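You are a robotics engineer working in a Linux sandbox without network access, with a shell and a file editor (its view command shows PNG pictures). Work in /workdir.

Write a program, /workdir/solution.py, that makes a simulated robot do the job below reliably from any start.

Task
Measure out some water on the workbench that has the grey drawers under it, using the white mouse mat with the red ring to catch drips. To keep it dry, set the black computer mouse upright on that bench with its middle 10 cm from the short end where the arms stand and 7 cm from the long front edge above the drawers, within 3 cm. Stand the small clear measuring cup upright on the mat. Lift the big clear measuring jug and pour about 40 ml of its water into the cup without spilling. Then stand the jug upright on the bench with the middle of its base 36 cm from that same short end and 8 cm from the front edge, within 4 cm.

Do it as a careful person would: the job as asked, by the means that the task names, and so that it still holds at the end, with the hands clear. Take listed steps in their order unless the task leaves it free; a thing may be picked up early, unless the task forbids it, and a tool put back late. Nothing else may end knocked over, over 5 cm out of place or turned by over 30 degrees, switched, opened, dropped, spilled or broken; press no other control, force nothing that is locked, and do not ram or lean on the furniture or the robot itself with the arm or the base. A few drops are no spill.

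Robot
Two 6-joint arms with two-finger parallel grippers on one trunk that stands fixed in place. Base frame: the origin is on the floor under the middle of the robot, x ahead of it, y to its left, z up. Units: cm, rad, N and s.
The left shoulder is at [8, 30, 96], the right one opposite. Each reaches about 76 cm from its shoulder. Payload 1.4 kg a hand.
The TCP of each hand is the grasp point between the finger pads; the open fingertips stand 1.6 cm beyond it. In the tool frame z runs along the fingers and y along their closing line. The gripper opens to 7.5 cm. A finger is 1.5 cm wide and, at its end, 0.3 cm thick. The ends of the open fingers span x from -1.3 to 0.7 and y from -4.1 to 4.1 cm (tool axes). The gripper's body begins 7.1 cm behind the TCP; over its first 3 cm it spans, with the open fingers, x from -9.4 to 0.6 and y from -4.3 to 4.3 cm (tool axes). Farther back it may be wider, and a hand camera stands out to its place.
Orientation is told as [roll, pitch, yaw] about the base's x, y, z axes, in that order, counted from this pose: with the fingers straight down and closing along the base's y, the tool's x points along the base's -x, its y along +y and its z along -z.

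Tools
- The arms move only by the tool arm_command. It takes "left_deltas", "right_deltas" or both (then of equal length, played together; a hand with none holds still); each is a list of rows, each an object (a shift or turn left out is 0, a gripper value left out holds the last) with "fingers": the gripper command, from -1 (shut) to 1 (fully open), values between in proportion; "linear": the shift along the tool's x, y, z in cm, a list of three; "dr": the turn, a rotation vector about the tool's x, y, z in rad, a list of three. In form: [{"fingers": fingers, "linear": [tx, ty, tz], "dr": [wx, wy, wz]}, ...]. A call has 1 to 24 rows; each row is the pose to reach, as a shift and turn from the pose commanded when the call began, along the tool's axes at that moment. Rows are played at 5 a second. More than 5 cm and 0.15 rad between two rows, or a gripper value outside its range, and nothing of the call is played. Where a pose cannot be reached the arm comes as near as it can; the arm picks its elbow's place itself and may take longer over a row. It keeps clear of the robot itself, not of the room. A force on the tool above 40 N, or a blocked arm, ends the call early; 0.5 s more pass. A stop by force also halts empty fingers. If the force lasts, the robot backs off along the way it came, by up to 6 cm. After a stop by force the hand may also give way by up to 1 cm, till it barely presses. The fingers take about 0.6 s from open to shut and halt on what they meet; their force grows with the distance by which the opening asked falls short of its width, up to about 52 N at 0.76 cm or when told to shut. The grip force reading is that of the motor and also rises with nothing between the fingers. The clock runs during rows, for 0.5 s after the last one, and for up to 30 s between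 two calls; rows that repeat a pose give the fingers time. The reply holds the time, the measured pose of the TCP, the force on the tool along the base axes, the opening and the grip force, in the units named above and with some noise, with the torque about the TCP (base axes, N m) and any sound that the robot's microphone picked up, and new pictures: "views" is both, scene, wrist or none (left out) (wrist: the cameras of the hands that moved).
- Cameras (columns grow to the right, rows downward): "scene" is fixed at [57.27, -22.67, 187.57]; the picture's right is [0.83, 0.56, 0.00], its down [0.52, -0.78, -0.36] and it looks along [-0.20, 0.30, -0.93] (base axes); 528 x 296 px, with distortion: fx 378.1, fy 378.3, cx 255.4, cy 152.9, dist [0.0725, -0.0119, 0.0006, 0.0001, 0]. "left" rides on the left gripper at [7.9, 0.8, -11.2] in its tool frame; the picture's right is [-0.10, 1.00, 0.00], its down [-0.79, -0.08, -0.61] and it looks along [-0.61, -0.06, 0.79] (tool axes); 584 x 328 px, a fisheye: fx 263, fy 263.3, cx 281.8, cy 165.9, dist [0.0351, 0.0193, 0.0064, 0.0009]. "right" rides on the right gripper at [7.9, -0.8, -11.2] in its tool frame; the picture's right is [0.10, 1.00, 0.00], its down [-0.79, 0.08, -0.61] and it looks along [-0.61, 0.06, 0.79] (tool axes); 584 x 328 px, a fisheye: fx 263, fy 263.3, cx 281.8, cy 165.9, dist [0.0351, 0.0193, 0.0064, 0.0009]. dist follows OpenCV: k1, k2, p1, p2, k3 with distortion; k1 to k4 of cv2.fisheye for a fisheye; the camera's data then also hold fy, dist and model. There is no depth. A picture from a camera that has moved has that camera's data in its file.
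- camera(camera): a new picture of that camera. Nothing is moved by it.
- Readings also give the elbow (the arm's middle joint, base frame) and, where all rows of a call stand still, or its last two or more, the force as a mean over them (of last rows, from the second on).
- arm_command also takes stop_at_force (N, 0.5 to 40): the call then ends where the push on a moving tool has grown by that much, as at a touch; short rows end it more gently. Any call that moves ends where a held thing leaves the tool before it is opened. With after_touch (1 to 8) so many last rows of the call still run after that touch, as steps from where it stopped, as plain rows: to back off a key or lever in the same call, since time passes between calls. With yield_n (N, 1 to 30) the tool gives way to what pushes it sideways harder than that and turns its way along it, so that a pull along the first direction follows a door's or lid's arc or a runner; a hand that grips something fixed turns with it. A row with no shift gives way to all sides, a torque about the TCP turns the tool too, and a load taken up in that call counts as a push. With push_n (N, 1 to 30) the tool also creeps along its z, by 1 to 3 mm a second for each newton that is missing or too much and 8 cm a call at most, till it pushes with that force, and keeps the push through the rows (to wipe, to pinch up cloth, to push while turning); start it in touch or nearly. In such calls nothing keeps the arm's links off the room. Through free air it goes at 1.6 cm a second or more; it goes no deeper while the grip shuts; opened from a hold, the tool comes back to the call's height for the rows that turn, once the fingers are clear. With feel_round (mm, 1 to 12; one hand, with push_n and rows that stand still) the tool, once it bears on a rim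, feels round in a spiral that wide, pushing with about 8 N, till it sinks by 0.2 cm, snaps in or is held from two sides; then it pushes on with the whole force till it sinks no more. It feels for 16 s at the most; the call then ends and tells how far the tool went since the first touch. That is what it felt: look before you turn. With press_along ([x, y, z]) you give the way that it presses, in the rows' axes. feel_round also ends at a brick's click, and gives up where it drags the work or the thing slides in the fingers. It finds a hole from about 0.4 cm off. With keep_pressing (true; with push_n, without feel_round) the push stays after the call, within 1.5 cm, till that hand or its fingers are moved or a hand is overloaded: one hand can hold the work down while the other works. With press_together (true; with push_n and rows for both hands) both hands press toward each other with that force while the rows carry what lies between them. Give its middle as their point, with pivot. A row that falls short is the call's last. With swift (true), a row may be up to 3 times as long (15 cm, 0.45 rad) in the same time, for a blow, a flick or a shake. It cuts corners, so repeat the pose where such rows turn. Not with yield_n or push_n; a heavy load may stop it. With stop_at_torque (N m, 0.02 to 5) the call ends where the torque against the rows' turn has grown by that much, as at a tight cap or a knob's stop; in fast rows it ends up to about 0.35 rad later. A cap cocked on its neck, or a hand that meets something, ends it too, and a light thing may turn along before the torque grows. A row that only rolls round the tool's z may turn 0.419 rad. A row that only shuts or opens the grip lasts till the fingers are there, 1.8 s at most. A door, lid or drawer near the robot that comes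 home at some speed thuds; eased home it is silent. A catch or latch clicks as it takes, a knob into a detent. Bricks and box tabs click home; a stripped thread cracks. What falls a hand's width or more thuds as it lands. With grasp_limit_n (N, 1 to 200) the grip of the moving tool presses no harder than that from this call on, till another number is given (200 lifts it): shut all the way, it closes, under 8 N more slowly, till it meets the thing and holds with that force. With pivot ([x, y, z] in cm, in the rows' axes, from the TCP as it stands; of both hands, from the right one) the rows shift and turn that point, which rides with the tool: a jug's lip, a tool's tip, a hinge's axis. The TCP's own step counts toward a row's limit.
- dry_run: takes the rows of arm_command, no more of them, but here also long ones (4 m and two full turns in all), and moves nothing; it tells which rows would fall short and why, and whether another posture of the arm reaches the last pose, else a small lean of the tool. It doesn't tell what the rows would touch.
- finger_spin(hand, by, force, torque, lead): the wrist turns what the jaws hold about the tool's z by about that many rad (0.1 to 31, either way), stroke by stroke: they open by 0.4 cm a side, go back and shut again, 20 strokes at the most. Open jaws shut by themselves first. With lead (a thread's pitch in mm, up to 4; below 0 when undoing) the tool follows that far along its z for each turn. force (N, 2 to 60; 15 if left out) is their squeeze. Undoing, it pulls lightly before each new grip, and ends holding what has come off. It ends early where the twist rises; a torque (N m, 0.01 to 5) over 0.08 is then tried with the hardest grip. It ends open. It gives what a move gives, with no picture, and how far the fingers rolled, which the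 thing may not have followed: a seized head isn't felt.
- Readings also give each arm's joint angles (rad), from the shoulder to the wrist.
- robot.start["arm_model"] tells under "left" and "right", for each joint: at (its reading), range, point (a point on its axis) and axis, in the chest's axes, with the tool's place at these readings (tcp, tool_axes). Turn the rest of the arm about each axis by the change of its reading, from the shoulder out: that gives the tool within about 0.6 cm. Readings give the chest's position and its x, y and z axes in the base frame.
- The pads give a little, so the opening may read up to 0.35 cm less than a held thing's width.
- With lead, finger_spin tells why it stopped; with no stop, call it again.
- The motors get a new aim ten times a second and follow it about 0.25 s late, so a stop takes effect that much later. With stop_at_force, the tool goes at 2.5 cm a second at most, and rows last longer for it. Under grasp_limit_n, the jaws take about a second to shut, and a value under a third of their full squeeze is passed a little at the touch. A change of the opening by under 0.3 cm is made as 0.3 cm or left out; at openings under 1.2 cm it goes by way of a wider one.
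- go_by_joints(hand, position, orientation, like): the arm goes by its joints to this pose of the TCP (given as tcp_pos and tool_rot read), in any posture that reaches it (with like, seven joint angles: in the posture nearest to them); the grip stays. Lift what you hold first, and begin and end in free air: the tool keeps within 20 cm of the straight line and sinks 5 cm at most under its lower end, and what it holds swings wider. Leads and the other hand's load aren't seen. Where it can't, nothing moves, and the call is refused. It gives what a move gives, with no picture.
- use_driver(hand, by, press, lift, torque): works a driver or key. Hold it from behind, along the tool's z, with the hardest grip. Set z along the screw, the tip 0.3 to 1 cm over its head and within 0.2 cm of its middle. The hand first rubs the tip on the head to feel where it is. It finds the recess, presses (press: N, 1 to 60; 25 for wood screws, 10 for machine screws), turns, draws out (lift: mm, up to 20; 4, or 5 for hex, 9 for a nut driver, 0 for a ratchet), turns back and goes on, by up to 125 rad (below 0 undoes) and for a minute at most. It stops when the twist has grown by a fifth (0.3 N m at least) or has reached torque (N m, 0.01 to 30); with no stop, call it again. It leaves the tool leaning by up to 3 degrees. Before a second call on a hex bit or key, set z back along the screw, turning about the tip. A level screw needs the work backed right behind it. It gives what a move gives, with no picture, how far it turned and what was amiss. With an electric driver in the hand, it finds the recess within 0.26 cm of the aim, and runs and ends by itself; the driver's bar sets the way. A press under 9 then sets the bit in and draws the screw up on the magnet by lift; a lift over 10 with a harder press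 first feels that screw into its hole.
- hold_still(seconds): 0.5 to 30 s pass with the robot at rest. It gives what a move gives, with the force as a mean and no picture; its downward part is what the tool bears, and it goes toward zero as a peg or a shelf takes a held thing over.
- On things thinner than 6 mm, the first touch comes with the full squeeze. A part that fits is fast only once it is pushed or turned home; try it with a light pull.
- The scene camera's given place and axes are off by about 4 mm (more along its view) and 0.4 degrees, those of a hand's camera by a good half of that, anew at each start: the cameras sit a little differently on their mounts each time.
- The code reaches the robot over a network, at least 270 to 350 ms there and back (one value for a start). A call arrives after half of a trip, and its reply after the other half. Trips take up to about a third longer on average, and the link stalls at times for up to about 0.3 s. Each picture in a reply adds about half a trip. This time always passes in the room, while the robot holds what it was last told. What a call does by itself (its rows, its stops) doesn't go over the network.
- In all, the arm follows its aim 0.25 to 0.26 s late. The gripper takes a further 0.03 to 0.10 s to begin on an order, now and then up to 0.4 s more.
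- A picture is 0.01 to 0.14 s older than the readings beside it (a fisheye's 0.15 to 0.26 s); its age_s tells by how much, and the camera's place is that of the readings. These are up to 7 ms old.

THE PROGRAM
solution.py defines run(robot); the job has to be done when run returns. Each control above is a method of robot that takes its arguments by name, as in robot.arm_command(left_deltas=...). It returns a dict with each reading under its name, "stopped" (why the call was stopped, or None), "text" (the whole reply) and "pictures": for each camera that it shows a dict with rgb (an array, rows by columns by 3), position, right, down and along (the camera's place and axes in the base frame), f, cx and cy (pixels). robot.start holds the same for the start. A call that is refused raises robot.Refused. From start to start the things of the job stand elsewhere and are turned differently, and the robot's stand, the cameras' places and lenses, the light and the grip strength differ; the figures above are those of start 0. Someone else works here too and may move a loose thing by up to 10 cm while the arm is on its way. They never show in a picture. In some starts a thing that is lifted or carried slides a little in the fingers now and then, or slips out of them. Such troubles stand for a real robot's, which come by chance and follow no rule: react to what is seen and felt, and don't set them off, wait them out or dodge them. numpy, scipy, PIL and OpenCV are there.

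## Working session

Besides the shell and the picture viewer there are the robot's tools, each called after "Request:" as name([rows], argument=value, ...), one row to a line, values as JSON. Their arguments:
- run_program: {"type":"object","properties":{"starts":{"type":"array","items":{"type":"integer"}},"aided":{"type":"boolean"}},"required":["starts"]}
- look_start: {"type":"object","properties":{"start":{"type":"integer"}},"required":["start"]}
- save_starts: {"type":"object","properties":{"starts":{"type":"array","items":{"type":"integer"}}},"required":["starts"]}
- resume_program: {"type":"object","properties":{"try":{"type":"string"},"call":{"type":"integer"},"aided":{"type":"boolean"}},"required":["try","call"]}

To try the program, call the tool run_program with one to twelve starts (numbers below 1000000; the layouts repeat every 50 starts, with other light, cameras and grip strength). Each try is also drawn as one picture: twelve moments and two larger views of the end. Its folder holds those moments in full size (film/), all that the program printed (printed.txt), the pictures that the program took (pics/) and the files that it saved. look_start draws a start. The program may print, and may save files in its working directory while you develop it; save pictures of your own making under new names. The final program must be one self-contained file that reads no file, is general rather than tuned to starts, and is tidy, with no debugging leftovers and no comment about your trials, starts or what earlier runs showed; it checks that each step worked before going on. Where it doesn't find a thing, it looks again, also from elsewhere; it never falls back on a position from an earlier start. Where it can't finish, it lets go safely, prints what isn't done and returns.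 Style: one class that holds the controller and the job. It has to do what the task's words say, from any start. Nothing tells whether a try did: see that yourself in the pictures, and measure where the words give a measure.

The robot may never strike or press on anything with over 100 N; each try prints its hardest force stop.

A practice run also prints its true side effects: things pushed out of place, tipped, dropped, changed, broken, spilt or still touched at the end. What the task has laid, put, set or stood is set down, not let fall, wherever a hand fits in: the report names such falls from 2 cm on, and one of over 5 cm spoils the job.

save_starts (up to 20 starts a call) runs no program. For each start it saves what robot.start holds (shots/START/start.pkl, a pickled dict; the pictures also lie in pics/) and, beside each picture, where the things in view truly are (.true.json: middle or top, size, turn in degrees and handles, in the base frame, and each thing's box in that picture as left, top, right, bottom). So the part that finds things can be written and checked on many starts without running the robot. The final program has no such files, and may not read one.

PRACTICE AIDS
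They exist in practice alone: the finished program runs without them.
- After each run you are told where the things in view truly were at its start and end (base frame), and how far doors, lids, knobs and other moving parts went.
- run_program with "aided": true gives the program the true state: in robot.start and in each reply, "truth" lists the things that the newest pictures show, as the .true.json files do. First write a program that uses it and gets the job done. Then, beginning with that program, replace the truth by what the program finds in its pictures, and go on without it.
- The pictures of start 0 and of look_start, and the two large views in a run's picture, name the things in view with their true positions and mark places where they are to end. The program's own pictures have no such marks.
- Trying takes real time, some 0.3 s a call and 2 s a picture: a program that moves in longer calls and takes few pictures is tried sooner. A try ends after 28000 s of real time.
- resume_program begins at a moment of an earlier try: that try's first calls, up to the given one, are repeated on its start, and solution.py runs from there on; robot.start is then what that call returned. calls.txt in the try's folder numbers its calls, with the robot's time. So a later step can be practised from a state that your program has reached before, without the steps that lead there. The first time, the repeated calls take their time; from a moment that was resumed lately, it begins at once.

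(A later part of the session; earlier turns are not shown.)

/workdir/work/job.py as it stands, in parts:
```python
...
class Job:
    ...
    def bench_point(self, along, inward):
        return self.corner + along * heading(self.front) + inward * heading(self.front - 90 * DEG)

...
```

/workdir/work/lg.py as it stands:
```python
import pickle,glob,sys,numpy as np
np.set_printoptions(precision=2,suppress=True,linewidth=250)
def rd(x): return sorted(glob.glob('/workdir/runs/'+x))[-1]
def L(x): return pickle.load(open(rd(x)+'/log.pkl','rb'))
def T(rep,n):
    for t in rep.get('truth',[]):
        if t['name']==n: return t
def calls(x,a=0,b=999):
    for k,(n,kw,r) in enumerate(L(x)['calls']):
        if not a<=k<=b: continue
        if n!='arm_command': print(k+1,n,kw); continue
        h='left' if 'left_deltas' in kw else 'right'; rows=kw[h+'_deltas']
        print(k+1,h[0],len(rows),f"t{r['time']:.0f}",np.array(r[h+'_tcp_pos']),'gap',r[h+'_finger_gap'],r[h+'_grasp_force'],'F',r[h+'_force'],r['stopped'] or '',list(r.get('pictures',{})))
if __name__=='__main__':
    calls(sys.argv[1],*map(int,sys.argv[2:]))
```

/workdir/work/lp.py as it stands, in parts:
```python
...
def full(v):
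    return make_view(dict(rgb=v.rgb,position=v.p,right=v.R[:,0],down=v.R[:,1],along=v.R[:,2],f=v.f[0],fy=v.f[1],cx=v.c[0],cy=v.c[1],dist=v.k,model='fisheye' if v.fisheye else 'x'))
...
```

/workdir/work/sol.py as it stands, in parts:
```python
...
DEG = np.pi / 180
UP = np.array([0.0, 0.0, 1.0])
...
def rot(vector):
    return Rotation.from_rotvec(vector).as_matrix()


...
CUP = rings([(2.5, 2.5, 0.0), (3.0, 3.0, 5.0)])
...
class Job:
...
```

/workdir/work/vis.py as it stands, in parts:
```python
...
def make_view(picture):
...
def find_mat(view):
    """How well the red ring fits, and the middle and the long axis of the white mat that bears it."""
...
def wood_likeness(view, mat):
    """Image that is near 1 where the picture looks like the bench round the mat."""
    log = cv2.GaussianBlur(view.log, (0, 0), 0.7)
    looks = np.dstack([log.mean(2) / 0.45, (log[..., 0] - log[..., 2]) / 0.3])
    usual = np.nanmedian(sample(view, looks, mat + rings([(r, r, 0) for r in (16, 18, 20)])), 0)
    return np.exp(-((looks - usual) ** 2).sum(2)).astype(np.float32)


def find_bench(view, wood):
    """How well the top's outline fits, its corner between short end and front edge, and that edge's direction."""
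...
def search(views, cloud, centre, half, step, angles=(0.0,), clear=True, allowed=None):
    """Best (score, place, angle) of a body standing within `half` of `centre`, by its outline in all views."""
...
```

```bash
cd /workdir/work; sed -n 1,380p job.py
```

```text
class Trouble(Exception):
    """A step did not work."""


def tool_axes(azimuth, pitch):
    """Tool pose whose fingers lean from straight down by `pitch` toward `azimuth` and close level."""
    return rot(azimuth * UP) @ rot([0, -pitch, 0]) @ FINGERS_DOWN


def jug_axes(spout, tilt):
    return rot(spout * UP) @ rot([0, tilt, 0])


def wrap(angle):
    return (angle + np.pi) % (2 * np.pi) - np.pi


def forward(arm, q):
    """The TCP's place and axes at these joint angles, and the Jacobian there."""
    turns = Rotation.from_rotvec(arm.axes * (q - arm.at)[:, None]).as_matrix()
    R, t, points, axes = np.eye(3), np.zeros(3), [], []
    for point, axis, turn in zip(arm.points, arm.axes, turns):
        points.append(R @ point + t)
        axes.append(R @ axis)
        t, R = t + R @ (point - turn @ point), R @ turn
    p = R @ arm.tcp + t
    return p, R @ arm.tool, np.vstack([np.cross(axes, p - np.array(points)).T, np.transpose(axes)])


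def inverse(arm, p, R, q):
    """Joint angles for a pose, found from `q`, and by how much they miss it."""
    scale = np.repeat([1.0, 20.0], 3)
    for _ in range(60):
        at, axes, jacobian = forward(arm, q)
        error = scale * np.r_[p - at, rotvec(R @ axes.T)]
        if np.linalg.norm(error) < 0.003:
            break
        jacobian = scale[:, None] * jacobian
        step = np.linalg.solve(jacobian.T @ jacobian + np.eye(6), jacobian.T @ error)
        q = np.clip(q + step * min(1, 0.4 / (abs(step).max() + 1e-9)), arm.low, arm.high)
    return q, np.linalg.norm(error)


def jug_water(volume, R):
    """For the jug turned by R: the middle of its water, and how far the lip stands above the surface."""
    height = JUG_CELLS @ R[2]
    level = np.partition(height, int(volume / JUG_CELL))[int(volume / JUG_CELL)]
    return JUG_CELLS[height <= level].mean(0), JUG_LIP @ R[2] - level


def jug_cells():
    cells = np.random.default_rng(0).uniform([-6, -6, 0.25], [6, 6, 14.5], (60000, 3))
    return cells[np.hypot(cells[:, 0], cells[:, 1]) < jug_radius(cells[:, 2]) - 0.15], 144 * 14.25 / len(cells)


FINGERS_DOWN = np.diag([-1.0, 1.0, -1.0])
JOINTS = [0, 1, 3, 4, 5, 6]
STIFFNESS = np.array([8000, 8000, 8000, 1000, 1000, 1000])
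ERROR_SPREAD = np.r_[np.array([0.6, 0.7, 0.5, 2.8, 1.6, 1.7]) * DEG, 0.6, 0.6, 0.15, [0.2] * 3, [0.28 * DEG] * 3]
CAMERA_CORNER = np.array([9.4, 0.0, -12.0])
JUG_LIP = np.array([7.15, 0.0, 14.5])
JUG_CELLS, JUG_CELL = jug_cells()
JUG_WEIGHT = 1.8
HANDLE_WIDTHS = (0.6, 2.6)
WANTED_ML = 40.0
STREAM_LAG = 1.6
MOUSE_GOAL = (10.0, 5.7)
JUG_GOAL = (36.0, 7.1)


def cup_volume(level):
    """Millilitres in the cup when the water stands this high above its foot."""
    depth = max(level - 0.2, 0.0)
    low, high = 2.4, 2.4 + 0.1 * depth
    return np.pi * depth * (low * low + low * high + high * high) / 3


def water_level(view, empty, cup):
    """The height on the cup's far wall up to which the view differs from that of the empty cup."""
    before, now = (cv2.GaussianBlur(v.log, (0, 0), 0.7) for v in (empty, view))
    ahead = rot(bearing(cup - empty.p) * UP)
    still = rings([(r, r, 0) for r in np.arange(4.0, 9.1, 0.25)], count=90)
    still = cup + still[(still[:, 0] < 0) | (abs(still[:, 1]) > 4.5)] @ ahead.T
    reference = sample(empty, before, still)
    still, reference = (x[np.nan_to_num(reference[:, 0]) > 4.2] for x in (still, reference))
    centre = view.c

    def misfit(x):
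        view.c = centre + x[:2]
        return np.nan_to_num(sample(view, now, still) - reference - x[2:]).ravel()

    def slopes(x):
        return np.transpose([(misfit(x + 0.3 * e) - misfit(x - 0.3 * e)) / 0.6 for e in np.eye(5)])

    x = least_squares(misfit, np.zeros(5), slopes, loss="cauchy", f_scale=0.04, max_nfev=6).x
    view.c = centre + x[:2]
    heights = np.arange(0, 3.8, 0.04)
    around = np.array([heading(a) for a in np.linspace(-50, 50, 31) * DEG]) @ ahead.T
    wall = cup + (2.4 + 0.1 * heights)[:, None, None] * around + heights[:, None, None] * UP
    change = sample(view, now, wall) - sample(empty, before, wall) - x[2:]
    share = np.clip((np.linalg.norm(np.nan_to_num(change), axis=2) - 0.05) / 0.08, 0, 1).mean(1)
    return heights[np.cumsum(share - 0.4).argmax()], share, x


class Job:
    def __init__(self, robot):
        self.robot = robot
        self.reply = robot.start
        self.left, self.right = (self.make_arm(name) for name in ("left", "right"))
        self.scene = make_view(robot.start["pictures"]["scene"])
        self.corner = self.empty = None
        self.jug = np.zeros(3)
        self.attempt, self.slips, self.poured, self.tilt = 0, 0, 0.0, 0.0

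    def note(self, *things):
        pass

    # ---- arms ----

    def make_arm(self, name):
        start = self.robot.start
        model, chest = start["arm_model"][name], np.array(start["chest position"])
        limits = np.array(model["range"])[JOINTS]
        arm = SimpleNamespace(
            name=name, at=np.array(model["at"])[JOINTS], low=limits[:, 0], high=limits[:, 1],
            points=np.array(model["point"])[JOINTS] + chest, axes=unit(np.array(model["axis"])[JOINTS]),
            tcp=np.array(model["tcp"]) + chest, tool=Rotation.from_matrix(np.transpose(model["tool_axes"])).as_matrix(),
            errors=np.zeros(15), sightings=[], tip=(0.27, None), trim=np.zeros(6), fingers=1.0, load=None)
        arm.goal = self.joints(arm)
        arm.command = p, R = forward(arm, arm.goal)[:2]
        camera = make_view(start["pictures"][name])
        arm.mount = (camera.p - p) @ R, R.T @ camera.R
        return arm

    def joints(self, arm):
        return np.array(self.reply[arm.name + "_joint angles"])[JOINTS]

    def gap(self, arm):
        return self.reply[arm.name + "_finger_gap"]

    def pose(self, arm, q=None, errors=None):
        """Where the TCP truly is at these joint readings (the latest, if none are given)."""
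        errors = arm.errors if errors is None else errors
        p, R, _ = forward(arm, (self.joints(arm) if q is None else q) + errors[:6])
        return p + errors[6:9], R

    def camera_pose(self, arm, q, errors):
        p, R = self.pose(arm, q, errors)
        return p + R @ (arm.mount[0] + errors[9:12]), R @ rot(errors[12:]) @ arm.mount[1]

    def solve(self, arm, p, R, near):
        """The joint readings at which the TCP truly has this pose, and by how much they miss it."""
        q, miss = inverse(arm, p - arm.errors[6:9], R, near + arm.errors[:6])
        return q - arm.errors[:6], miss

    def slack(self, arm, poses):
        """How far the joints stay from their limits over these poses; below 0 if one is out of reach."""
        q, least = arm.at, np.inf
        for p, R in poses:
            q, miss = self.solve(arm, p, R, q)
            least = min(least, (q - arm.low).min(), (arm.high - q).min(), 0.5 * q[2] - 0.1, 1 - 10 * miss)
        return least

    def sag(self, arm, q):
        """What must be added to the joints' aims to bear the jug."""
        if arm.load is None:
            return np.zeros(6)
        _, R, jacobian = forward(arm, q + arm.errors[:6])
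        load = arm.load
        middle, _ = jug_water(load.volume, R @ load.R)
        water = 0.00981 * load.volume
        moment = R @ (water * (load.p + load.R @ middle) + JUG_WEIGHT * (load.p + load.R @ [-0.8, 0, 6.5]))
        return jacobian.T @ np.r_[(water + JUG_WEIGHT) * UP, np.cross(moment, UP)] / STIFFNESS

    def send(self, arm, aims, **options):
        """Play these joint aims as rows, with more put between where they lie far apart."""
        poses, (p0, R0) = [], arm.command
        for q in aims:
            p, R, _ = forward(arm, q)
            turn = rotvec(R0.T @ R)
            n = int(max(np.linalg.norm(p - p0) / 4.8, np.linalg.norm(turn) / 0.14)) + 1
            poses += [(p0 + (p - p0) * k / n, R0 @ rot(turn * k / n)) for k in range(1, n + 1)]
            p0, R0 = p, R
        while poses:
            part, poses, (p0, R0) = poses[:24], poses[24:], arm.command
            rows = [{"fingers": arm.fingers, "linear": ((p - p0) @ R0).tolist(), "dr": rotvec(R0.T @ R).tolist()}
                    for p, R in part]
            extras = {k: v for k, v in options.items() if k != "views" or not poses}
            self.reply = self.robot.arm_command(**{arm.name + "_deltas": rows}, **extras)
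            arm.command = part[-1]
            if self.reply["stopped"]:
                arm.goal = self.joints(arm)
                arm.command = forward(arm, arm.goal)[:2]
                raise Trouble(f"the {arm.name} arm was stopped: {self.reply['stopped']}")

    def follow(self, arm, poses, still=0, **options):
        aims = []
        for p, R in poses:
            arm.goal, _ = self.solve(arm, p, R, arm.goal)
            aims.append(arm.goal + self.sag(arm, arm.goal) + arm.trim)
        self.send(arm, aims + aims[-1:] * still, **options)

    def move(self, arm, p, R=None, step=3.5, turn=0.12, **options):
        """Go in a straight line, starting and ending softly."""
        p0, R0 = self.pose(arm, arm.goal)
        change = np.zeros(3) if R is None else rotvec(R0.T @ R)
        n = int(1.3 * max(np.linalg.norm(p - p0) / step, np.linalg.norm(change) / turn)) + 1
        shares = np.arange(1, n + 1) / n
        shares = shares - 0.3 * np.sin(2 * np.pi * shares) / (2 * np.pi)
        self.follow(arm, [(p0 + (p - p0) * s, R0 @ rot(change * s)) for s in shares], **options)

    def travel(self, arm, p, R):
        """A longer move of the empty hand."""
        arm.trim = np.zeros(6)
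        self.move(arm, p, R)

    def hold(self, arm, rows=1, **options):
        self.send(arm, [arm.goal + self.sag(arm, arm.goal) + arm.trim] * rows, **options)

    def settle(self, arm, within=0.2, tries=3):
        """Make up for what friction and load keep the hand short of its goal."""
        for _ in range(tries):
            (p, R), (goal, axes) = self.pose(arm), self.pose(arm, arm.goal)
            if np.linalg.norm(p - goal) < within and np.linalg.norm(rotvec(R @ axes.T)) < 0.08 * within:
                return
            lag = arm.goal - self.joints(arm)
            trim = arm.trim + 0.9 * lag / max(abs(lag).max() / 0.1, 1)
            arm.trim = trim / max(np.linalg.norm(forward(arm, arm.goal)[2][:3] @ trim) / 3.5, 1)
            self.hold(arm, 2)

    def grip(self, arm, opening, force=200):
        arm.fingers = opening / 3.75 - 1
        self.hold(arm, 7 if opening == 0 else 4, grasp_limit_n=force)

    def lower(self, arm, p, R):
        """Go down toward this pose till the hand is there or what it holds bears it."""
        self.move(arm, p, R, step=0.4)
        z, idle = self.pose(arm)[0][2], 0
        while z > p[2] and idle < 2:
            self.move(arm, self.pose(arm, arm.goal)[0] - 0.35 * UP)
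            before, z = z, self.pose(arm)[0][2]
            idle = idle + 1 if before - z < 0.1 else 0
        if idle:
            self.move(arm, self.pose(arm, arm.goal)[0] + 0.35 * idle * UP)

    def park(self, arm):
        """Go to a resting pose, and command it anew in case a row has fallen short."""
        aside = arm.points[0, 1] * (1 + 0.2 * (self.attempt % 2))
        self.travel(arm, np.array([30.0, aside, 106.0]), tool_axes(0, 25 * DEG))
        p, R = arm.command
        angles = Rotation.from_matrix(R @ FINGERS_DOWN).as_euler("xyz")
        with suppress(self.robot.Refused):
            self.reply = self.robot.go_by_joints(hand=arm.name, position=p.tolist(), orientation=angles.tolist(),
                                                 like=list(self.reply[arm.name + "_joint angles"]))

    # ---- seeing ----

    def survey(self):
        """Find the mat and the bench in the scene view, which then serves as the map for the hand cameras."""
        fit, mat, angle = find_mat(self.scene)
        self.note("mat", fit, mat, angle / DEG)
        if fit < 0.4:
            raise Trouble("the mat was not found")
        self.map, self.mat, self.mat_angle = self.scene, mat, angle
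        self.wood = wood_likeness(self.scene, mat)
        if self.corner is None:
            fit, corner, self.front = find_bench(self.scene, self.wood)
            if fit < 0.2:
                raise Trouble("the bench's edges were not found")
            self.corner = corner

    def bench_point(self, along, inward):
        return self.corner + along * heading(self.front) + inward * heading(self.front - 90 * DEG)

    def on_bench(self, points, margin=2.0):
        offset = (points - self.corner) @ rot(self.front * UP)
        return (offset[..., 0] > margin) & (-offset[..., 1] > margin) & (-offset[..., 1] < 45)

    def on_mat(self, points, margin=0.0):
        return (abs(((points - self.mat) @ rot(self.mat_angle * UP))[..., :2]) < MAT_HALF - margin).all(-1)

    def floor(self, point):
        return np.r_[point[:2], MAT_Z if self.on_mat(point) else BENCH_Z]

    def surface(self, eye, rays):
        """Where these rays meet the mat or the bench, and which of them do."""
        run = rays / np.minimum(rays[..., 2:], -1e-3)
        high, low = eye + run * (MAT_Z - eye[2]), eye + run * (BENCH_Z - eye[2])
        points = np.where(self.on_mat(high)[..., None], high, low)
        return points, (rays[..., 2] < -0.12) & (np.linalg.norm(points - eye, axis=-1) < 70) & self.on_bench(points, 0.7)

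    def look_scene(self):
        self.scene = make_view(self.robot.camera(camera="scene")["pictures"]["scene"])
        return self.scene

    def look(self, arm, learn=True):
        """A view from a hand, placed by the bench's pattern; each such view also calibrates the arm."""
        for _ in range(4):
            before = self.joints(arm)
            self.hold(arm, 2, views="wrist")
            view, q = make_view(self.reply["pictures"][arm.name]), self.joints(arm)
            if abs(q - before).max() < 0.2 * DEG:
                break
        if self.gap(arm) < 0.2:
            view.p, view.R = arm.mount
            arm.tip = max(arm.tip, find_fingertip(view), key=lambda found: found[0])
            self.note("tip", arm.name, *find_fingertip(view))
        view.p, view.R = guess = self.camera_pose(arm, q, arm.errors)
        information = register(view, self.map, self.surface) if learn else None
        self.note("look", arm.name, getattr(view, "agree", None), view.p - guess[0], rotvec(view.R @ guess[1].T) / DEG, view)
        if information is not None:
            spread = 2.5 * np.linalg.inv(information) + np.diag(np.repeat([0.05, 0.001], 3) ** 2)
            arm.sightings.append((q, view.p, view.R, np.linalg.inv(np.linalg.cholesky(spread))))
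            self.calibrate(arm)
        return view

    def calibrate(self, arm):
        """Fit the joints' offsets, the map's shift and the camera's mount to all placed views of this hand."""
        def misfit(scaled):
            parts, errors = [scaled], scaled * ERROR_SPREAD
            if arm.tip[1] is not None:
                tip = unit((FINGERTIP - arm.mount[0] - errors[9:12]) @ rot(errors[12:]) @ arm.mount[1])
                parts.append((tip - arm.tip[1]) / 0.004)
            for q, p, R, weight in arm.sightings:
                eye, axes = self.camera_pose(arm, q, errors)
                parts.append(weight @ np.r_[p - eye, rotvec(R @ axes.T)])
            return np.concatenate(parts)

        arm.errors = least_squares(misfit, arm.errors / ERROR_SPREAD, loss="soft_l1", f_scale=3, max_nfev=12).x * ERROR_SPREAD
        self.note("errors", arm.name, arm.errors)

    def eye_pose(self, arm, target, azimuth, distance, height, pitch, aside=0.0):
        """Pose that puts the hand's camera before a target, with the fingers turned aside by an angle."""
        R = tool_axes(azimuth + aside, pitch)
        eye = np.r_[(target - distance * heading(azimuth))[:2], BENCH_Z + height]
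        return eye - R @ arm.mount[0], R

    def look_at(self, arm, target, azimuth, distance, height, pitch, aside=0.0):
        """Look at a target from about this pose; the fingers may lean more, or turn toward the arm's line."""
        inward = np.sign(wrap(bearing(target - arm.points[0]) - azimuth - aside))
        for lean, turn in sorted(np.ndindex(6, 4), key=sum):
            pose = self.eye_pose(arm, target, azimuth, distance, height, pitch + 5 * DEG * lean, aside + 7 * DEG * inward * turn)
            if self.slack(arm, [pose]) > 0.05:
                self.travel(arm, *pose)
                return self.look(arm)
        raise Trouble("no pose was found to look from")

    # ---- mouse and cup ----

    def approach(self, place, azimuth, pitch, height, back, above):
        return place + (height + above) * UP - back * heading(azimuth), tool_axes(azimuth, pitch)

    def crowding(self, place, azimuth):
        """The share of the open fingers' way to this place that other things take up."""
        way = np.array([[x, side * y, 0] for x in np.arange(-4, 3.1, 0.5) for y in (3.5, 4.2, 4.9, 5.6) for side in (-1, 1)])
        way = way @ rot(azimuth * UP).T + place
        other = sample(self.map, self.wood, way) < 0.5
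        return (other & self.on_bench(way, 1) & ~self.on_mat(way, -1)).mean()

    def plan_way(self, arm, place, azimuths, goal, height, least):
        """The fingers' azimuths at a thing's place and at its goal, and the steepest pitch that reaches both."""
        outward = bearing(goal - arm.points[0])
        for azimuth in azimuths:
            end = np.clip(azimuth, outward - 22 * DEG, outward + 22 * DEG)
            for pitch in np.arange(least, 58, 3) * DEG:
                poses = [self.approach(point, angle, pitch, height, back, above)
                         for point, angle in ((place, azimuth), (goal, end))
                         for back, above in ((7, 5.5), (0, 2), (0, 0))]
                if self.slack(arm, poses) > 0.06:
                    return azimuth, end, pitch
        raise Trouble("no way was found to take the thing")

    def take(self, arm, place, azimuth, pitch, height, force, widths):
        """From just before a thing, put the fingers round it, grip it and lift it a little."""
        self.move(arm, *self.approach(place, azimuth, pitch, height, 4.5, 3.5), step=2)
        self.settle(arm, 0.3)
        self.move(arm, *self.approach(place, azimuth, pitch, height, 2, 1.2), step=1.2)
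        self.settle(arm)
        self.move(arm, *self.approach(place, azimuth, pitch, height, 0, 0), step=1.0)
        self.settle(arm, 0.25, 2)
```

```bash
cd /workdir/work; sed -n 381,740p job.py
```

```text
        self.grip(arm, 0, force)
        self.note("taken", self.gap(arm), self.pose(arm)[0] - place)
        self.check_held(arm, widths)
        held = self.pose(arm)[0][2] - place[2]
        self.move(arm, *self.approach(place, azimuth, pitch, height, 0, 1.4), step=0.8)
        self.settle(arm, 0.4)
        self.check_held(arm, widths)
        return held

    def check_held(self, arm, widths):
        if not widths[0] < self.gap(arm) < widths[1]:
            raise Trouble(f"the {arm.name} hand does not hold its thing")

    def put(self, arm, goal, azimuth, pitch, held, widths):
        """Carry the held thing to its goal, lower it till it stands and let go."""
        self.move(arm, *self.approach(goal, azimuth, pitch, held, 0, 1.4), step=1.6, turn=0.06)
        self.check_held(arm, widths)
        self.settle(arm, 0.3)
        self.lower(arm, *self.approach(goal, azimuth, pitch, held, 0, 0))
        self.note("put", self.gap(arm), self.pose(arm)[0] - goal, held)
        self.check_held(arm, widths)
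        self.let_go(arm)

    def let_go(self, arm):
        """Open the fingers and draw them back from whatever is between them."""
        self.grip(arm, min(self.gap(arm) + 2.0, 7.5))
        p, R = self.pose(arm, arm.goal)
        self.move(arm, p - 7 * R[:, 2], step=1.2)
        self.move(arm, p - 10 * R[:, 2] + 4 * UP, step=2.5)

    def spot_mouse(self, views, centre, half):
        _, place, angle = search(views, MOUSE, centre, half, 0.8, np.arange(-90, 90, 20) * DEG, False, self.on_bench)
        fit, place, angle = search(views, MOUSE, self.floor(place), 1.2, 0.15, angle + np.arange(-15, 16, 3) * DEG, False)
        self.note("mouse", fit, place, angle / DEG)
        return fit, place, angle

    def shift_mouse(self, arm):
        self.survey()
        goal, widths = self.bench_point(*MOUSE_GOAL), (4.3, 6.8)
        fit, self.mouse, _ = self.spot_mouse([self.scene], self.bench_point(28, 20), 28)
        if fit > 0.2 and np.linalg.norm((self.mouse - goal)[:2]) < 1.3:
            return True
        place = self.mouse if fit > 0.15 else (self.mat + goal) / 2
        outward = bearing(place - arm.points[0])
        arm.fingers = -1.0
        view = self.look_at(arm, place, outward + 15 * DEG * (self.attempt % 2), 27, 20, 25 * DEG, 20 * DEG)
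        fit, place, angle = self.spot_mouse([self.scene, view], place, 3 if fit > 0.2 else 20)
        if fit < 0.2:
            raise Trouble("the mouse was not found")
        angle, end, pitch = self.plan_way(arm, place, [outward + wrap(2 * (angle - outward)) / 2], goal, 2.3, 30)
        arm.fingers = 1.0
        self.travel(arm, *self.approach(place, angle, pitch, 2.3, 7, 5.5))
        fit, near, _ = search([self.look(arm)], MOUSE, place, 1.5, 0.1, [angle], False)
        self.note("mouse near", fit, near - place)
        if fit < 0.25 or abs(near - place).max() > 1.4:
            raise Trouble("the mouse is not where it was")
        place = near - 0.7 * heading(angle) * ((near - place) @ heading(angle))
        held = self.take(arm, place, angle, pitch, 2.3, 20, widths)
        self.put(arm, goal, end, pitch, held, widths)
        return False

    def spot_cup(self, arm):
        def free(points):
            return self.on_bench(points) & (np.linalg.norm(points - self.mouse, axis=1) > 5)

        arm.fingers = -1.0
        along = 9 + 7 * (self.attempt % 2)
        views = [self.look_at(arm, self.bench_point(along, inward), self.front + turn * DEG, 24, 20, 35 * DEG)
                 for inward, turn in ((17, 8), (27, -12))] + [self.scene]
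        _, place, _ = search(views, CUP, self.bench_point(18, 22), 22, 0.6, allowed=free)
        fit, place, _ = search(views, CUP, self.floor(place), 0.9, 0.3)
        self.note("cup", fit, place, views)
        if fit < 0.42:
            raise Trouble("the cup was not found")
        return place

    def shift_cup(self, arm):
        self.survey()
        place, widths = self.spot_cup(arm), (4.6, 6.6)
        if np.linalg.norm(place - self.mat) > 2.5:
            outward = bearing(place - arm.points[0])
            ways = [(self.crowding(place, outward + turn) + 0.02 * abs(turn), outward + turn)
                    for turn in np.arange(-75, 76, 15) * DEG]
            angle, end, pitch = self.plan_way(arm, place, [a for cost, a in sorted(ways) if cost < 0.3], self.mat, 3.1, 35)
            self.note("cup way", angle / DEG, outward / DEG, pitch / DEG, self.crowding(place, angle))
            arm.fingers = 1.0
            self.travel(arm, *self.approach(place, angle, pitch, 3.1, 7.5, 5))
            fit, near, _ = search([self.look(arm)], CUP, place, 1.5, 0.1)
            self.note("cup near", fit, near - place)
            if fit < 0.22 or abs(near - place).max() > 1.4:
                raise Trouble("the cup is not where it was")
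            held = self.take(arm, near, angle, pitch, 3.1, 10, widths)
            self.put(arm, self.mat, end, pitch, held, widths)
            place = self.mat
        return self.watch_cup(arm, place)

    def watch_cup(self, arm, place):
        """Set the hand's camera before the cup, and tell whether that stands well on the mat."""
        arm.fingers = -1.0
        self.watch = self.look_at(arm, place, self.front + 10 * DEG, 20, 10.5, 45 * DEG, -27 * DEG)
        self.watch_read = make_view(self.reply["pictures"][arm.name])
        fit, self.cup, _ = search([self.watch], CUP, place, 2, 0.1)
        ring, mat = find_ring(self.watch)
        self.note("watch", fit, self.cup, self.cup - place, ring, mat - self.mat, self.watch)
        return fit > 0.4 and ring > 0.3 and np.linalg.norm(self.cup - mat) < 3.5

    def glance(self):
        """A new view from the resting hand that watches the cup, which must still be there."""
        view = make_view(self.robot.camera(camera=self.right.name)["pictures"][self.right.name])
        turn = self.watch.R @ self.watch_read.R.T
        view.p, view.R = self.watch.p + turn @ (view.p - self.watch_read.p), turn @ view.R
        return view

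    def cup_stands(self, view):
        fit, place, _ = search([view], CUP, self.cup, 2, 0.1)
        self.note("cup stands", fit, place - self.cup)
        return fit > 0.3 and np.linalg.norm(place - self.cup) < 1.0

    # ---- jug ----

    def spot_jug(self, arm):
        """The jug's foot, the direction of its spout and the height of its water."""
        def free(points):
            return self.on_bench(points, 4) & (np.linalg.norm(points - self.cup, axis=1) > 8)

        arm.fingers = -1.0
        across = self.front - 90 * DEG + 7 * DEG * (self.attempt % 2)
        view = self.look_at(arm, self.bench_point(44, 9), across + 55 * DEG, 32, 27, 25 * DEG, -20 * DEG)
        fit, axis, _ = search([self.scene, view], water_disc(5), self.bench_point(44, 14), 26, 0.6, allowed=free)
        self.note("jug wide", fit, axis, self.scene, view)
        if fit < 0.3:
            raise Trouble("the jug was not found")
        views = [self.look_at(arm, axis, across + turn * DEG, distance, height, pitch * DEG, aside * DEG)
                 for turn, distance, height, pitch, aside in ((42, 30, 20, 40, -25), (22, 28, 17, 45, 28), (0, 27, 14, 52, 33))]
        _, axis, _ = search(views, JUG, axis, 4, 0.5)
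        levels = np.arange(2, 11, 0.1)
        for _ in range(2):
            level = levels[np.argmax([search(views, water_disc(z), axis, 0, 0.1)[0] for z in levels])]
            fit, axis, _ = search(views, water_disc(level), axis, 0.6, 0.1)
        angles = np.arange(-180, 180, 0.5) * DEG
        scores = np.mean([handle_scores(view, axis, angles) for view in views], 0)
        self.note("jug", fit, axis, level, scores.max(), angles[scores.argmax()] / DEG, views)
        if fit < 0.6 or scores.max() < 0.12:
            raise Trouble("the jug is not where it was")
        return axis, wrap(angles[scores.argmax()] + np.pi), level

    def plan_grip(self, arm, axis, spout, side):
        """The pose in which the hand grips the jug's handle from the side, as low as its camera allows."""
        for pitch, skew in sorted(((p, s) for p in range(74, 93, 2) for s in (3, 0)), key=lambda way: way[0] - 2 * way[1]):
            azimuth = spout - side * (90 - skew) * DEG
            R = tool_axes(azimuth, pitch * DEG)
            bar = axis - (HANDLE_REACH + 0.15) * heading(spout) + 0.2 * heading(azimuth)
            height = 0.9 - CAMERA_CORNER @ R[2]
            if not self.on_bench(bar - 8.5 * heading(azimuth), 0):
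                height = min(height, 7.5)
            p = bar + height * UP
            if self.slack(arm, [(p - 7 * heading(azimuth), R), (p, R), (p + 3 * UP, R)]) > 0.04:
                self.note("grip plan", pitch, skew, height)
                return p, R
        raise Trouble("the jug's handle is out of reach")

    def take_jug(self, arm):
        """Grip the jug's handle and lift it a little."""
        self.bare = self.glance(), self.scene
        axis, spout, self.level = self.spot_jug(arm)
        stayed, self.jug = np.linalg.norm(axis - self.jug) < 0.8, axis
        side = np.sign(wrap(spout - bearing(axis - arm.points[0])))
        p, R = self.plan_grip(arm, axis, spout, side)
        arm.fingers = 3.3 / 3.75 - 1
        for back, step, within in ((7, 2.0, 0.5), (3.5, 1.0, 0.2), (1.2, 0.8, 0.2), (0, 0.8, 0.25)):
            self.move(arm, p - back * unit(R[:, 2] * [1, 1, 0]), R, step=step)
            self.settle(arm, within)
            if back > 3:
                fit, near, _ = search([self.look_scene()], water_disc(self.level), axis, 3, 0.15)
                self.note("jug near", fit, near - axis)
                if np.linalg.norm(near - axis) > 0.8 if fit > 0.35 else not stayed:
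                    raise Trouble("the jug is not where it was")
        self.grip(arm, 0)
        self.check_held(arm, HANDLE_WIDTHS)
        p, R = self.pose(arm)
        arm.load = SimpleNamespace(p=(axis - p) @ R, R=R.T @ jug_axes(spout, 0), upright=R[2], side=side,
                                   volume=JUG_CELL * (JUG_CELLS[:, 2] < self.level).sum())
        self.note("jug taken", self.gap(arm), p, arm.load)
        self.send(arm, [arm.goal + arm.trim + share * self.sag(arm, arm.goal) for share in np.linspace(0.1, 0.9, 8)])
        self.move(arm, p + 2.5 * UP, R, step=0.5)
        self.settle(arm, 0.5)

    def hand_for(self, load, foot, R):
        """The TCP's pose when the held jug has this foot and these axes."""
        axes = R @ load.R.T
        return foot - axes @ load.p, axes

    def stand_pose(self, load, height):
        """The TCP's pose with the jug upright over its goal, the handle along the front edge."""
        R = jug_axes(self.front + (0 if load.side > 0 else np.pi), 0)
        return self.hand_for(load, self.bench_point(*JUG_GOAL) + height * UP, R)

    def pour_pose(self, load, spout, tilt):
        """The TCP's pose with the jug's lip over the cup, as low as the jug's foot allows."""
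        R = jug_axes(spout, tilt)
        drop = (JUG_LIP - [5, 0, 0]) @ R[2]
        clear = np.interp(tilt / DEG, [25, 42, 50], [4.5, 3.0, 1.0])
        beyond = np.interp(tilt / DEG, [0, 25, 35, 50], [-6, -1.8, -0.6, 0.8])
        lip = self.cup + beyond * heading(spout) + max(drop + clear, 7.3) * UP
        return self.hand_for(load, lip - R @ JUG_LIP, R)

    def track_jug(self, arm):
        """Correct the held jug's pose by sight, as it may have slid; tell whether it was seen and the cup stands."""
        self.check_held(arm, HANDLE_WIDTHS)
        views, load = (self.glance(), self.look_scene()), arm.load
        pairs = list(zip(views, self.bare))
        p, axes = self.pose(arm)
        foot, R = p + axes @ load.p, axes @ load.R
        found = [fit_jug(pairs, foot, R)]
        for lean in (-26, -17, -8, 8, 17, 26):
            turn = rot(lean * DEG * R[:, 0])
            _, *guess = fit_jug(pairs, p + turn @ (foot - p) - 0.08 * abs(lean) * R[:, 2], turn @ R)
            score, *guess = fit_jug(pairs, *guess)
            found.append((score - 2 - 0.2 * between(guess[1][:, 2], R[:, 2]) / DEG, *guess))
        score, new_foot, new_R = max(found, key=lambda item: item[0])
        self.note("track", self.tilt / DEG, np.array([f[0] for f in found]).round(), (new_foot - foot + (new_R - R) @ JUG_LIP) @ rot(bearing(R[:, 0]) * UP), rotvec(R.T @ new_R) / DEG, [foot, R, new_foot, new_R][1::2], SimpleNamespace(foot=foot, new=new_foot), views, self.bare)
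        if score < 18:
            return False
        load.p, load.R = (new_foot - p) @ axes, axes.T @ new_R
        return self.cup_stands(views[0])

    def check_jug(self, arm):
        if not self.track_jug(arm):
            raise Trouble("the jug or the cup is not where it should be")
        if between(arm.load.R[:, 2], arm.load.upright) > 9 * DEG and self.slips < 2:
            self.slips += 1
            raise Trouble("the jug has slid in the fingers")

    def tilt_jug(self, arm, end, step, **options):
        tilts, self.tilt = np.linspace(self.tilt, end, int(abs(end - self.tilt) / step) + 2)[1:], end
        self.follow(arm, [self.pour_pose(arm.load, self.spout, tilt) for tilt in tilts], **options)

    def gauge(self):
        """The millilitres in the cup."""
        view = self.glance()
        level, share, x = water_level(view, self.empty, self.cup)
        self.poured = cup_volume(level)
        self.note("gauge", level, self.poured, self.tilt / DEG, x[:2], view)

    def trickle(self, arm, limit):
        """Tip the jug on, little by little, till the cup will hold enough once the stream has ended."""
        history = [(self.reply["time"], self.poured)]
        while self.tilt < limit and len(history) < 60:
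            before, earlier = history[max(len(history) - 3, 0)]
            rate = max(self.poured - earlier, 0) / max(self.reply["time"] - before, 1)
            if self.poured + STREAM_LAG * rate > WANTED_ML - 1:
                break
            slow = rate < np.clip((WANTED_ML - self.poured) / 5, 1.5, 4)
            self.tilt_jug(arm, self.tilt + (0.35 * DEG if slow else 0), DEG)
            self.gauge()
            history.append((self.reply["time"], self.poured))

    def pour(self, arm):
        load, before = arm.load, self.poured
        self.move(arm, *self.stand_pose(load, 4.5), step=1.2, turn=0.04)
        self.settle(arm, 0.5)
        self.check_jug(arm)
        spouts = self.front + (np.arange(-35, 1, 5) if load.side > 0 else np.arange(-115, -175, -5)) * DEG
        self.spout = max(spouts, key=lambda spout: min(0.15, self.slack(
            arm, [self.pour_pose(load, spout, tilt * DEG) for tilt in (0, 25, 45, 65)])))
        brim = next(tilt for tilt in np.arange(20, 90, 0.25) * DEG if jug_water(load.volume, jug_axes(0, tilt))[1] < 0)
        self.note("brim", brim / DEG, self.spout / DEG)
        self.move(arm, *self.pour_pose(load, self.spout, 0), step=1.5, turn=0.05)
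        for end, step in ((brim - 22 * DEG, 2 * DEG), (brim - 11 * DEG, 1.5 * DEG), (brim - 5 * DEG, DEG)):
            self.tilt_jug(arm, end, step)
            self.settle(arm, 0.35)
            self.check_jug(arm)
        self.tilt_jug(arm, brim - 1.5 * DEG, 0.5 * DEG)
        self.settle(arm, 0.25)
        if self.poured < 5:
            self.empty = self.glance()
        self.note("empty", self.empty, self.cup, self.look_scene())
        for _ in range(3):
            self.trickle(arm, brim + 10 * DEG)
            tilt = self.tilt
            self.tilt_jug(arm, tilt - 5 * DEG, 3 * DEG, still=10)
            self.gauge()
            self.note("calm", self.poured)
            if self.poured > WANTED_ML - 4 or tilt >= brim + 10 * DEG:
                break
            self.tilt_jug(arm, tilt - DEG, 0.6 * DEG)
        load.volume -= self.poured - before

    def put_jug(self, arm):
        """Stand the jug at its goal and let go of it."""
        if self.gap(arm) > HANDLE_WIDTHS[0]:
            if self.tilt:
                self.tilt_jug(arm, 0, 2.5 * DEG)
            self.move(arm, *self.stand_pose(arm.load, 4.5), step=1.5, turn=0.05)
            self.settle(arm, 0.5)
            self.track_jug(arm)
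            for height in (4.5, 1.8):
                self.move(arm, *self.stand_pose(arm.load, height), step=1.0, turn=0.04)
            self.settle(arm, 0.4)
            self.lower(arm, *self.stand_pose(arm.load, -0.2))
            self.send(arm, [arm.goal + arm.trim + share * self.sag(arm, arm.goal) for share in np.linspace(0.9, 0, 10)])
            self.note("jug put", self.pose(arm), arm.trim / DEG, self.look_scene())
        arm.load, self.tilt = None, 0.0
        self.let_go(arm)

    def measure_out(self, arm):
        if not self.cup_stands(self.glance()):
            self.park(self.right)
            self.persist(self.shift_cup, self.right)
            self.look_scene()
        self.take_jug(arm)
        try:
            self.pour(arm)
        finally:
            self.put_jug(arm)
        return self.poured > WANTED_ML - 8

    def shift_jug(self, arm):
        fit, place, _ = search([self.scene], water_disc(self.level - 0.4), self.bench_point(*JUG_GOAL), 2.5, 0.15)
        self.note("jug stands", fit, place - self.bench_point(*JUG_GOAL))
        if fit > 0.35 and np.linalg.norm(place - self.bench_point(*JUG_GOAL)) < 2.2:
            return True
        if np.linalg.norm(self.spot_jug(arm)[0] - self.bench_point(*JUG_GOAL)) < 2.2:
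            return True
        self.take_jug(arm)
        self.put_jug(arm)
        return False

    # ---- the job ----

    def persist(self, step, arm, tries=6):
        """Run a step, and again after a fresh look at the bench, till it finds its work done."""
        for self.attempt in range(tries):
            self.park(arm)
            self.look_scene()
            try:
                if step(arm):
                    return
            except Trouble as trouble:
                self.note("trouble", str(trouble))
                self.let_go(arm)
        raise Trouble(f"{step.__name__} did not succeed")

    def run(self):
        with suppress(Trouble):
            self.survey()
        self.park(self.right)
        self.persist(self.shift_mouse, self.left)
        self.persist(self.shift_cup, self.right)
        self.persist(self.measure_out, self.left)
        self.note("after", self.glance())
        self.persist(self.shift_jug, self.left)
        for arm in (self.left, self.right):
            self.park(arm)


def run(robot):
    Job(robot).run()
```

```bash
cd /workdir/work; ls ../runs | tail -20; cat no.py; cat th.py; python no.py 'cup|look right' 019_start46 | head -30
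```

```text
012_start12
013_start0
014_start12
014_start22
014_start3
014_start5
015_start5
016_start5
017_start12
017_start22
017_start30
017_start5
018_start17
018_start22
018_start30
018_start4
018_start44
018_start46
019_start31
019_start46
import sys,re
from lg import rd
pat=sys.argv[1]
for r in sys.argv[2:]:
    print('==',r)
    for l in open(rd(r)+'/notes.txt'):
        w=l.split(None,2)
        if len(w)<3 or not w[0].isdigit() or re.match(pat,w[2]): print(re.sub(r' +',' ',l.rstrip())[:170])
import sys
from lg import *; import sol,wrap
from sol import *
def inhand(run,modname='sol'):
    g=L(run)
    load=[n for n in g['notes'] if n[1]=='jug taken'][-1]; k0=load[0]; load=load[4]
    cup=[n for n in g['notes'] if n[1]=='watch'][-1]
    off=np.array(T(g['calls'][cup[0]-1][2],'measuring cup')['centre'])-cup[3]; off[2]=0
    j=Job.__new__(Job); j.robot=SimpleNamespace(start=g['start']); j.reply=g['start']; arm=j.make_arm('left')
    for n in g['notes']:
        if n[1]=='errors' and n[2]=='left' and n[0]<=k0: arm.errors=n[3]
    k1=[n for n in g['notes'] if n[1]=='jug put'][-1][0]
    print(run,'off',off)
    last=None
    for k,(n,kw,r) in enumerate(g['calls']):
        if 'left_joint angles' in r: j.reply=r
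        t=T(r,'measuring jug') if r.get('pictures') else None
        if t and k0-10<=k+1<=k1+5:
            p,R=j.pose(arm); Rj=R@load.R; m=p+R@load.p+Rj@[-1.5,0,7.25]
            d=(np.array(t['centre'])-off-m)@Rj
            if last is None or abs(d-last).max()>0.15: print(k+1,'tilt %.0f'%(np.arccos(Rj[2,2])/DEG),d,'yaw %.0f'%(bearing(-Rj[:,0])/DEG),t['yaw'],t['tilt'],j.gap(arm)); last=d
if __name__=='__main__':
    for r in sys.argv[1:]: inhand(r)
== 019_start46
36 t62 look right 155 [ 1.2 -0.88 0.21] [-1.64 1.35 1.68]
39 t68 look right 157 [ 0.18 -0.01 0.04] [0.07 0.31 0.62]
39 t68 cup 0.31 [ 67.33 -17.9 92. ]
47 t83 look right 169 [ 0.05 -0.01 -0.03] [-0.11 0.07 -0.03]
49 t87 look right 169 [ 0.01 0.04 -0.01] [0.03 0.06 0.3 ]
49 t87 cup 0.35 [ 66.13 -20. 92. ]
57 t102 look right 141 [-0.08 0.06 -0. ] [-0.03 -0.05 -0.22]
59 t106 look right 156 [ 0.14 -0. 0.03] [ 0.18 -0.08 0.36]
59 t106 cup 0.28 [ 67.63 -17.9 92. ]
67 t121 look right 172 [-0.04 0.05 -0.02] [-0.13 -0. -0.15]
70 t126 look right 165 [ 0.06 -0.03 -0.03] [ 0.12 -0.04 0.15]
70 t126 cup 0.36 [ 65.83 -20. 92. ]
78 t142 look right 149 [-0.08 0.09 -0.01] [-0.01 -0.12 -0.1 ]
81 t147 look right 160 [ 0.08 -0.05 0.03] [0.11 0.01 0.22]
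81 t147 cup 0.29 [ 67.33 -17.9 92. ]
89 t163 look right 170 [-0.02 -0.02 0.01] [-0.15 -0.08 -0.22]
92 t168 look right 166 [ 0.06 -0.04 -0.07] [0.15 0.06 0.24]
92 t168 cup 0.28 [49.33 3.4 92.3 ]
Traceback (most recent call last):
 File "/workdir/work/wrap.py", line 39, in go
 try: j=J(P); j.run()
 ~~~~~^^
 File "/workdir/work/sol.py", line 1099, in run
 self.persist(self.shift_cup, self.right)
 ~~~~~~~~~~~~^^^^^^^^^^^^^^^^^^^^^^^^^^^^
 File "/workdir/work/sol.py", line 1092, in persist
 raise Trouble(f"{step.__name__} did not succeed")
sol.Trouble: shift_cup did not succeed
```

```bash
cd /workdir/work; cat lg.py; cat lp.py | head -20; cat > t8.py <<'E'
from lg import *; from sol import *; from lp import full
np.set_printoptions(precision=2,suppress=True,linewidth=200)
g=L('019_start46')
j=Job.__new__(Job)
sc=make_view(g['start']['pictures']['scene'])
fit,mat,ang=find_mat(sc); wood=wood_likeness(sc,mat); fit,j.corner,j.front=find_bench(sc,wood)
print(j.corner,j.front/DEG, T(g['start'],'measuring cup')['centre'])
true=np.array([44.05,-17.9,92])
print((true-j.corner)@rot(j.front*UP))
for n in g['notes']:
    if n[1]=='cup':
        vs=[full(v) for v in n[4]]
        print([round(search([v],CUP,true,0.9,0.3)[0],2) for v in vs],[round(search([v],CUP,true,0.9,0.6)[0],2) for v in vs], search(vs,CUP,true,1.2,0.6)[:2], search(vs[:2],CUP,j.bench_point(18,22),22,0.6,allowed=j.on_bench)[:2],[round(search([v],CUP,n[3],0,0.3)[0],2) for v in vs])
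E
python t8.py
```

```text
import pickle,glob,sys,numpy as np
np.set_printoptions(precision=2,suppress=True,linewidth=250)
def rd(x): return sorted(glob.glob('/workdir/runs/'+x))[-1]
def L(x): return pickle.load(open(rd(x)+'/log.pkl','rb'))
def T(rep,n):
    for t in rep.get('truth',[]):
        if t['name']==n: return t
def calls(x,a=0,b=999):
    for k,(n,kw,r) in enumerate(L(x)['calls']):
        if not a<=k<=b: continue
        if n!='arm_command': print(k+1,n,kw); continue
        h='left' if 'left_deltas' in kw else 'right'; rows=kw[h+'_deltas']
        print(k+1,h[0],len(rows),f"t{r['time']:.0f}",np.array(r[h+'_tcp_pos']),'gap',r[h+'_finger_gap'],r[h+'_grasp_force'],'F',r[h+'_force'],r['stopped'] or '',list(r.get('pictures',{})))
if __name__=='__main__':
    calls(sys.argv[1],*map(int,sys.argv[2:]))
import sys
from lg import *; from mont import *; import sol
from sol import *
def full(v):
    return make_view(dict(rgb=v.rgb,position=v.p,right=v.R[:,0],down=v.R[:,1],along=v.R[:,2],f=v.f[0],fy=v.f[1],cx=v.c[0],cy=v.c[1],dist=v.k,model='fisheye' if v.fisheye else 'x'))
def cases(run):
    g=L(run); N=g['notes']
    kt=[n for n in N if n[1]=='jug taken'][-1]; k0=kt[0]; load=kt[4]
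    w=[n for n in N if n[1]=='watch'][-1]; cup=w[3]; r0=full(([n for n in N if n[1]=='bare'] or [w])[-1][-1])
    s0=[make_view(r['pictures']['scene']) for n,kw,r in g['calls'][w[0]:k0] if n=='camera' and 'scene' in r['pictures']][0]
    j=Job.__new__(Job); j.robot=SimpleNamespace(start=g['start']); j.reply=g['start']; arm=j.make_arm('left')
    for n in N:
        if n[1]=='errors' and n[2]=='left' and n[0]<=k0: arm.errors=n[3]
    for n in N:
        if n[1] in('tilted','empty'):
            k=n[0]-1
            while 'left_joint angles' not in g['calls'][k][2]: k-=1
            r=g['calls'][k][2]; j.reply=r; p,R=j.pose(arm); Rj=R@load.R; foot=p+R@load.p
            t=T(g['calls'][n[0]-1][2],'measuring jug'); c=T(g['calls'][n[0]-1][2],'measuring cup')
            if n[1]=='empty':
[22.04 -1.47 92.  ] 45.0 [43.6, -17.0, 94.5]
[  3.95 -27.18   0.  ]
[np.float32(0.51), np.float32(0.66), np.float32(0.02)] [np.float32(0.46), np.float32(0.66), np.float32(0.11)] (np.float32(0.40318155), array([ 44.05, -17.9 ,  92.  ])) (np.float32(0.6366393), array([ 67.33, -18.5 ,  92.  ])) [np.float32(0.38), np.float32(0.45), np.float32(0.09)]
[np.float32(0.19), np.float32(0.32), np.float32(0.01)] [np.float32(0.21), np.float32(0.32), np.float32(0.12)] (np.float32(0.19156873), array([ 44.05, -17.9 ,  92.  ])) (np.float32(0.6306107), array([ 65.53, -20.3 ,  92.  ])) [np.float32(0.41), np.float32(0.53), np.float32(0.1)]
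[np.float32(0.43), np.float32(0.63), np.float32(0.02)] [np.float32(0.43), np.float32(0.64), np.float32(0.11)] (np.float32(0.3690754), array([ 44.05, -17.9 ,  92.  ])) (np.float32(0.632909), array([ 67.33, -18.5 ,  92.  ])) [np.float32(0.33), np.float32(0.44), np.float32(0.07)]
[np.float32(0.22), np.float32(0.3), np.float32(0.02)] [np.float32(0.25), np.float32(0.31), np.float32(0.11)] (np.float32(0.20235203), array([ 44.05, -17.9 ,  92.  ])) (np.float32(0.615076), array([ 65.53, -20.3 ,  92.  ])) [np.float32(0.33), np.float32(0.5), np.float32(0.25)]
[np.float32(0.53), np.float32(0.64), np.float32(0.01)] [np.float32(0.47), np.float32(0.65), np.float32(0.12)] (np.float32(0.38796708), array([ 44.05, -17.9 ,  92.  ])) (np.float32(0.63614285), array([ 67.33, -18.5 ,  92.  ])) [np.float32(0.33), np.float32(0.45), np.float32(0.1)]
[np.float32(0.21), np.float32(0.27), np.float32(0.01)] [np.float32(0.25), np.float32(0.28), np.float32(0.12)] (np.float32(0.18484563), array([ 44.05, -17.9 ,  92.  ])) (np.float32(0.6115557), array([ 65.53, -20.3 ,  92.  ])) [np.float32(0.37), np.float32(0.4), np.float32(0.07)]
```

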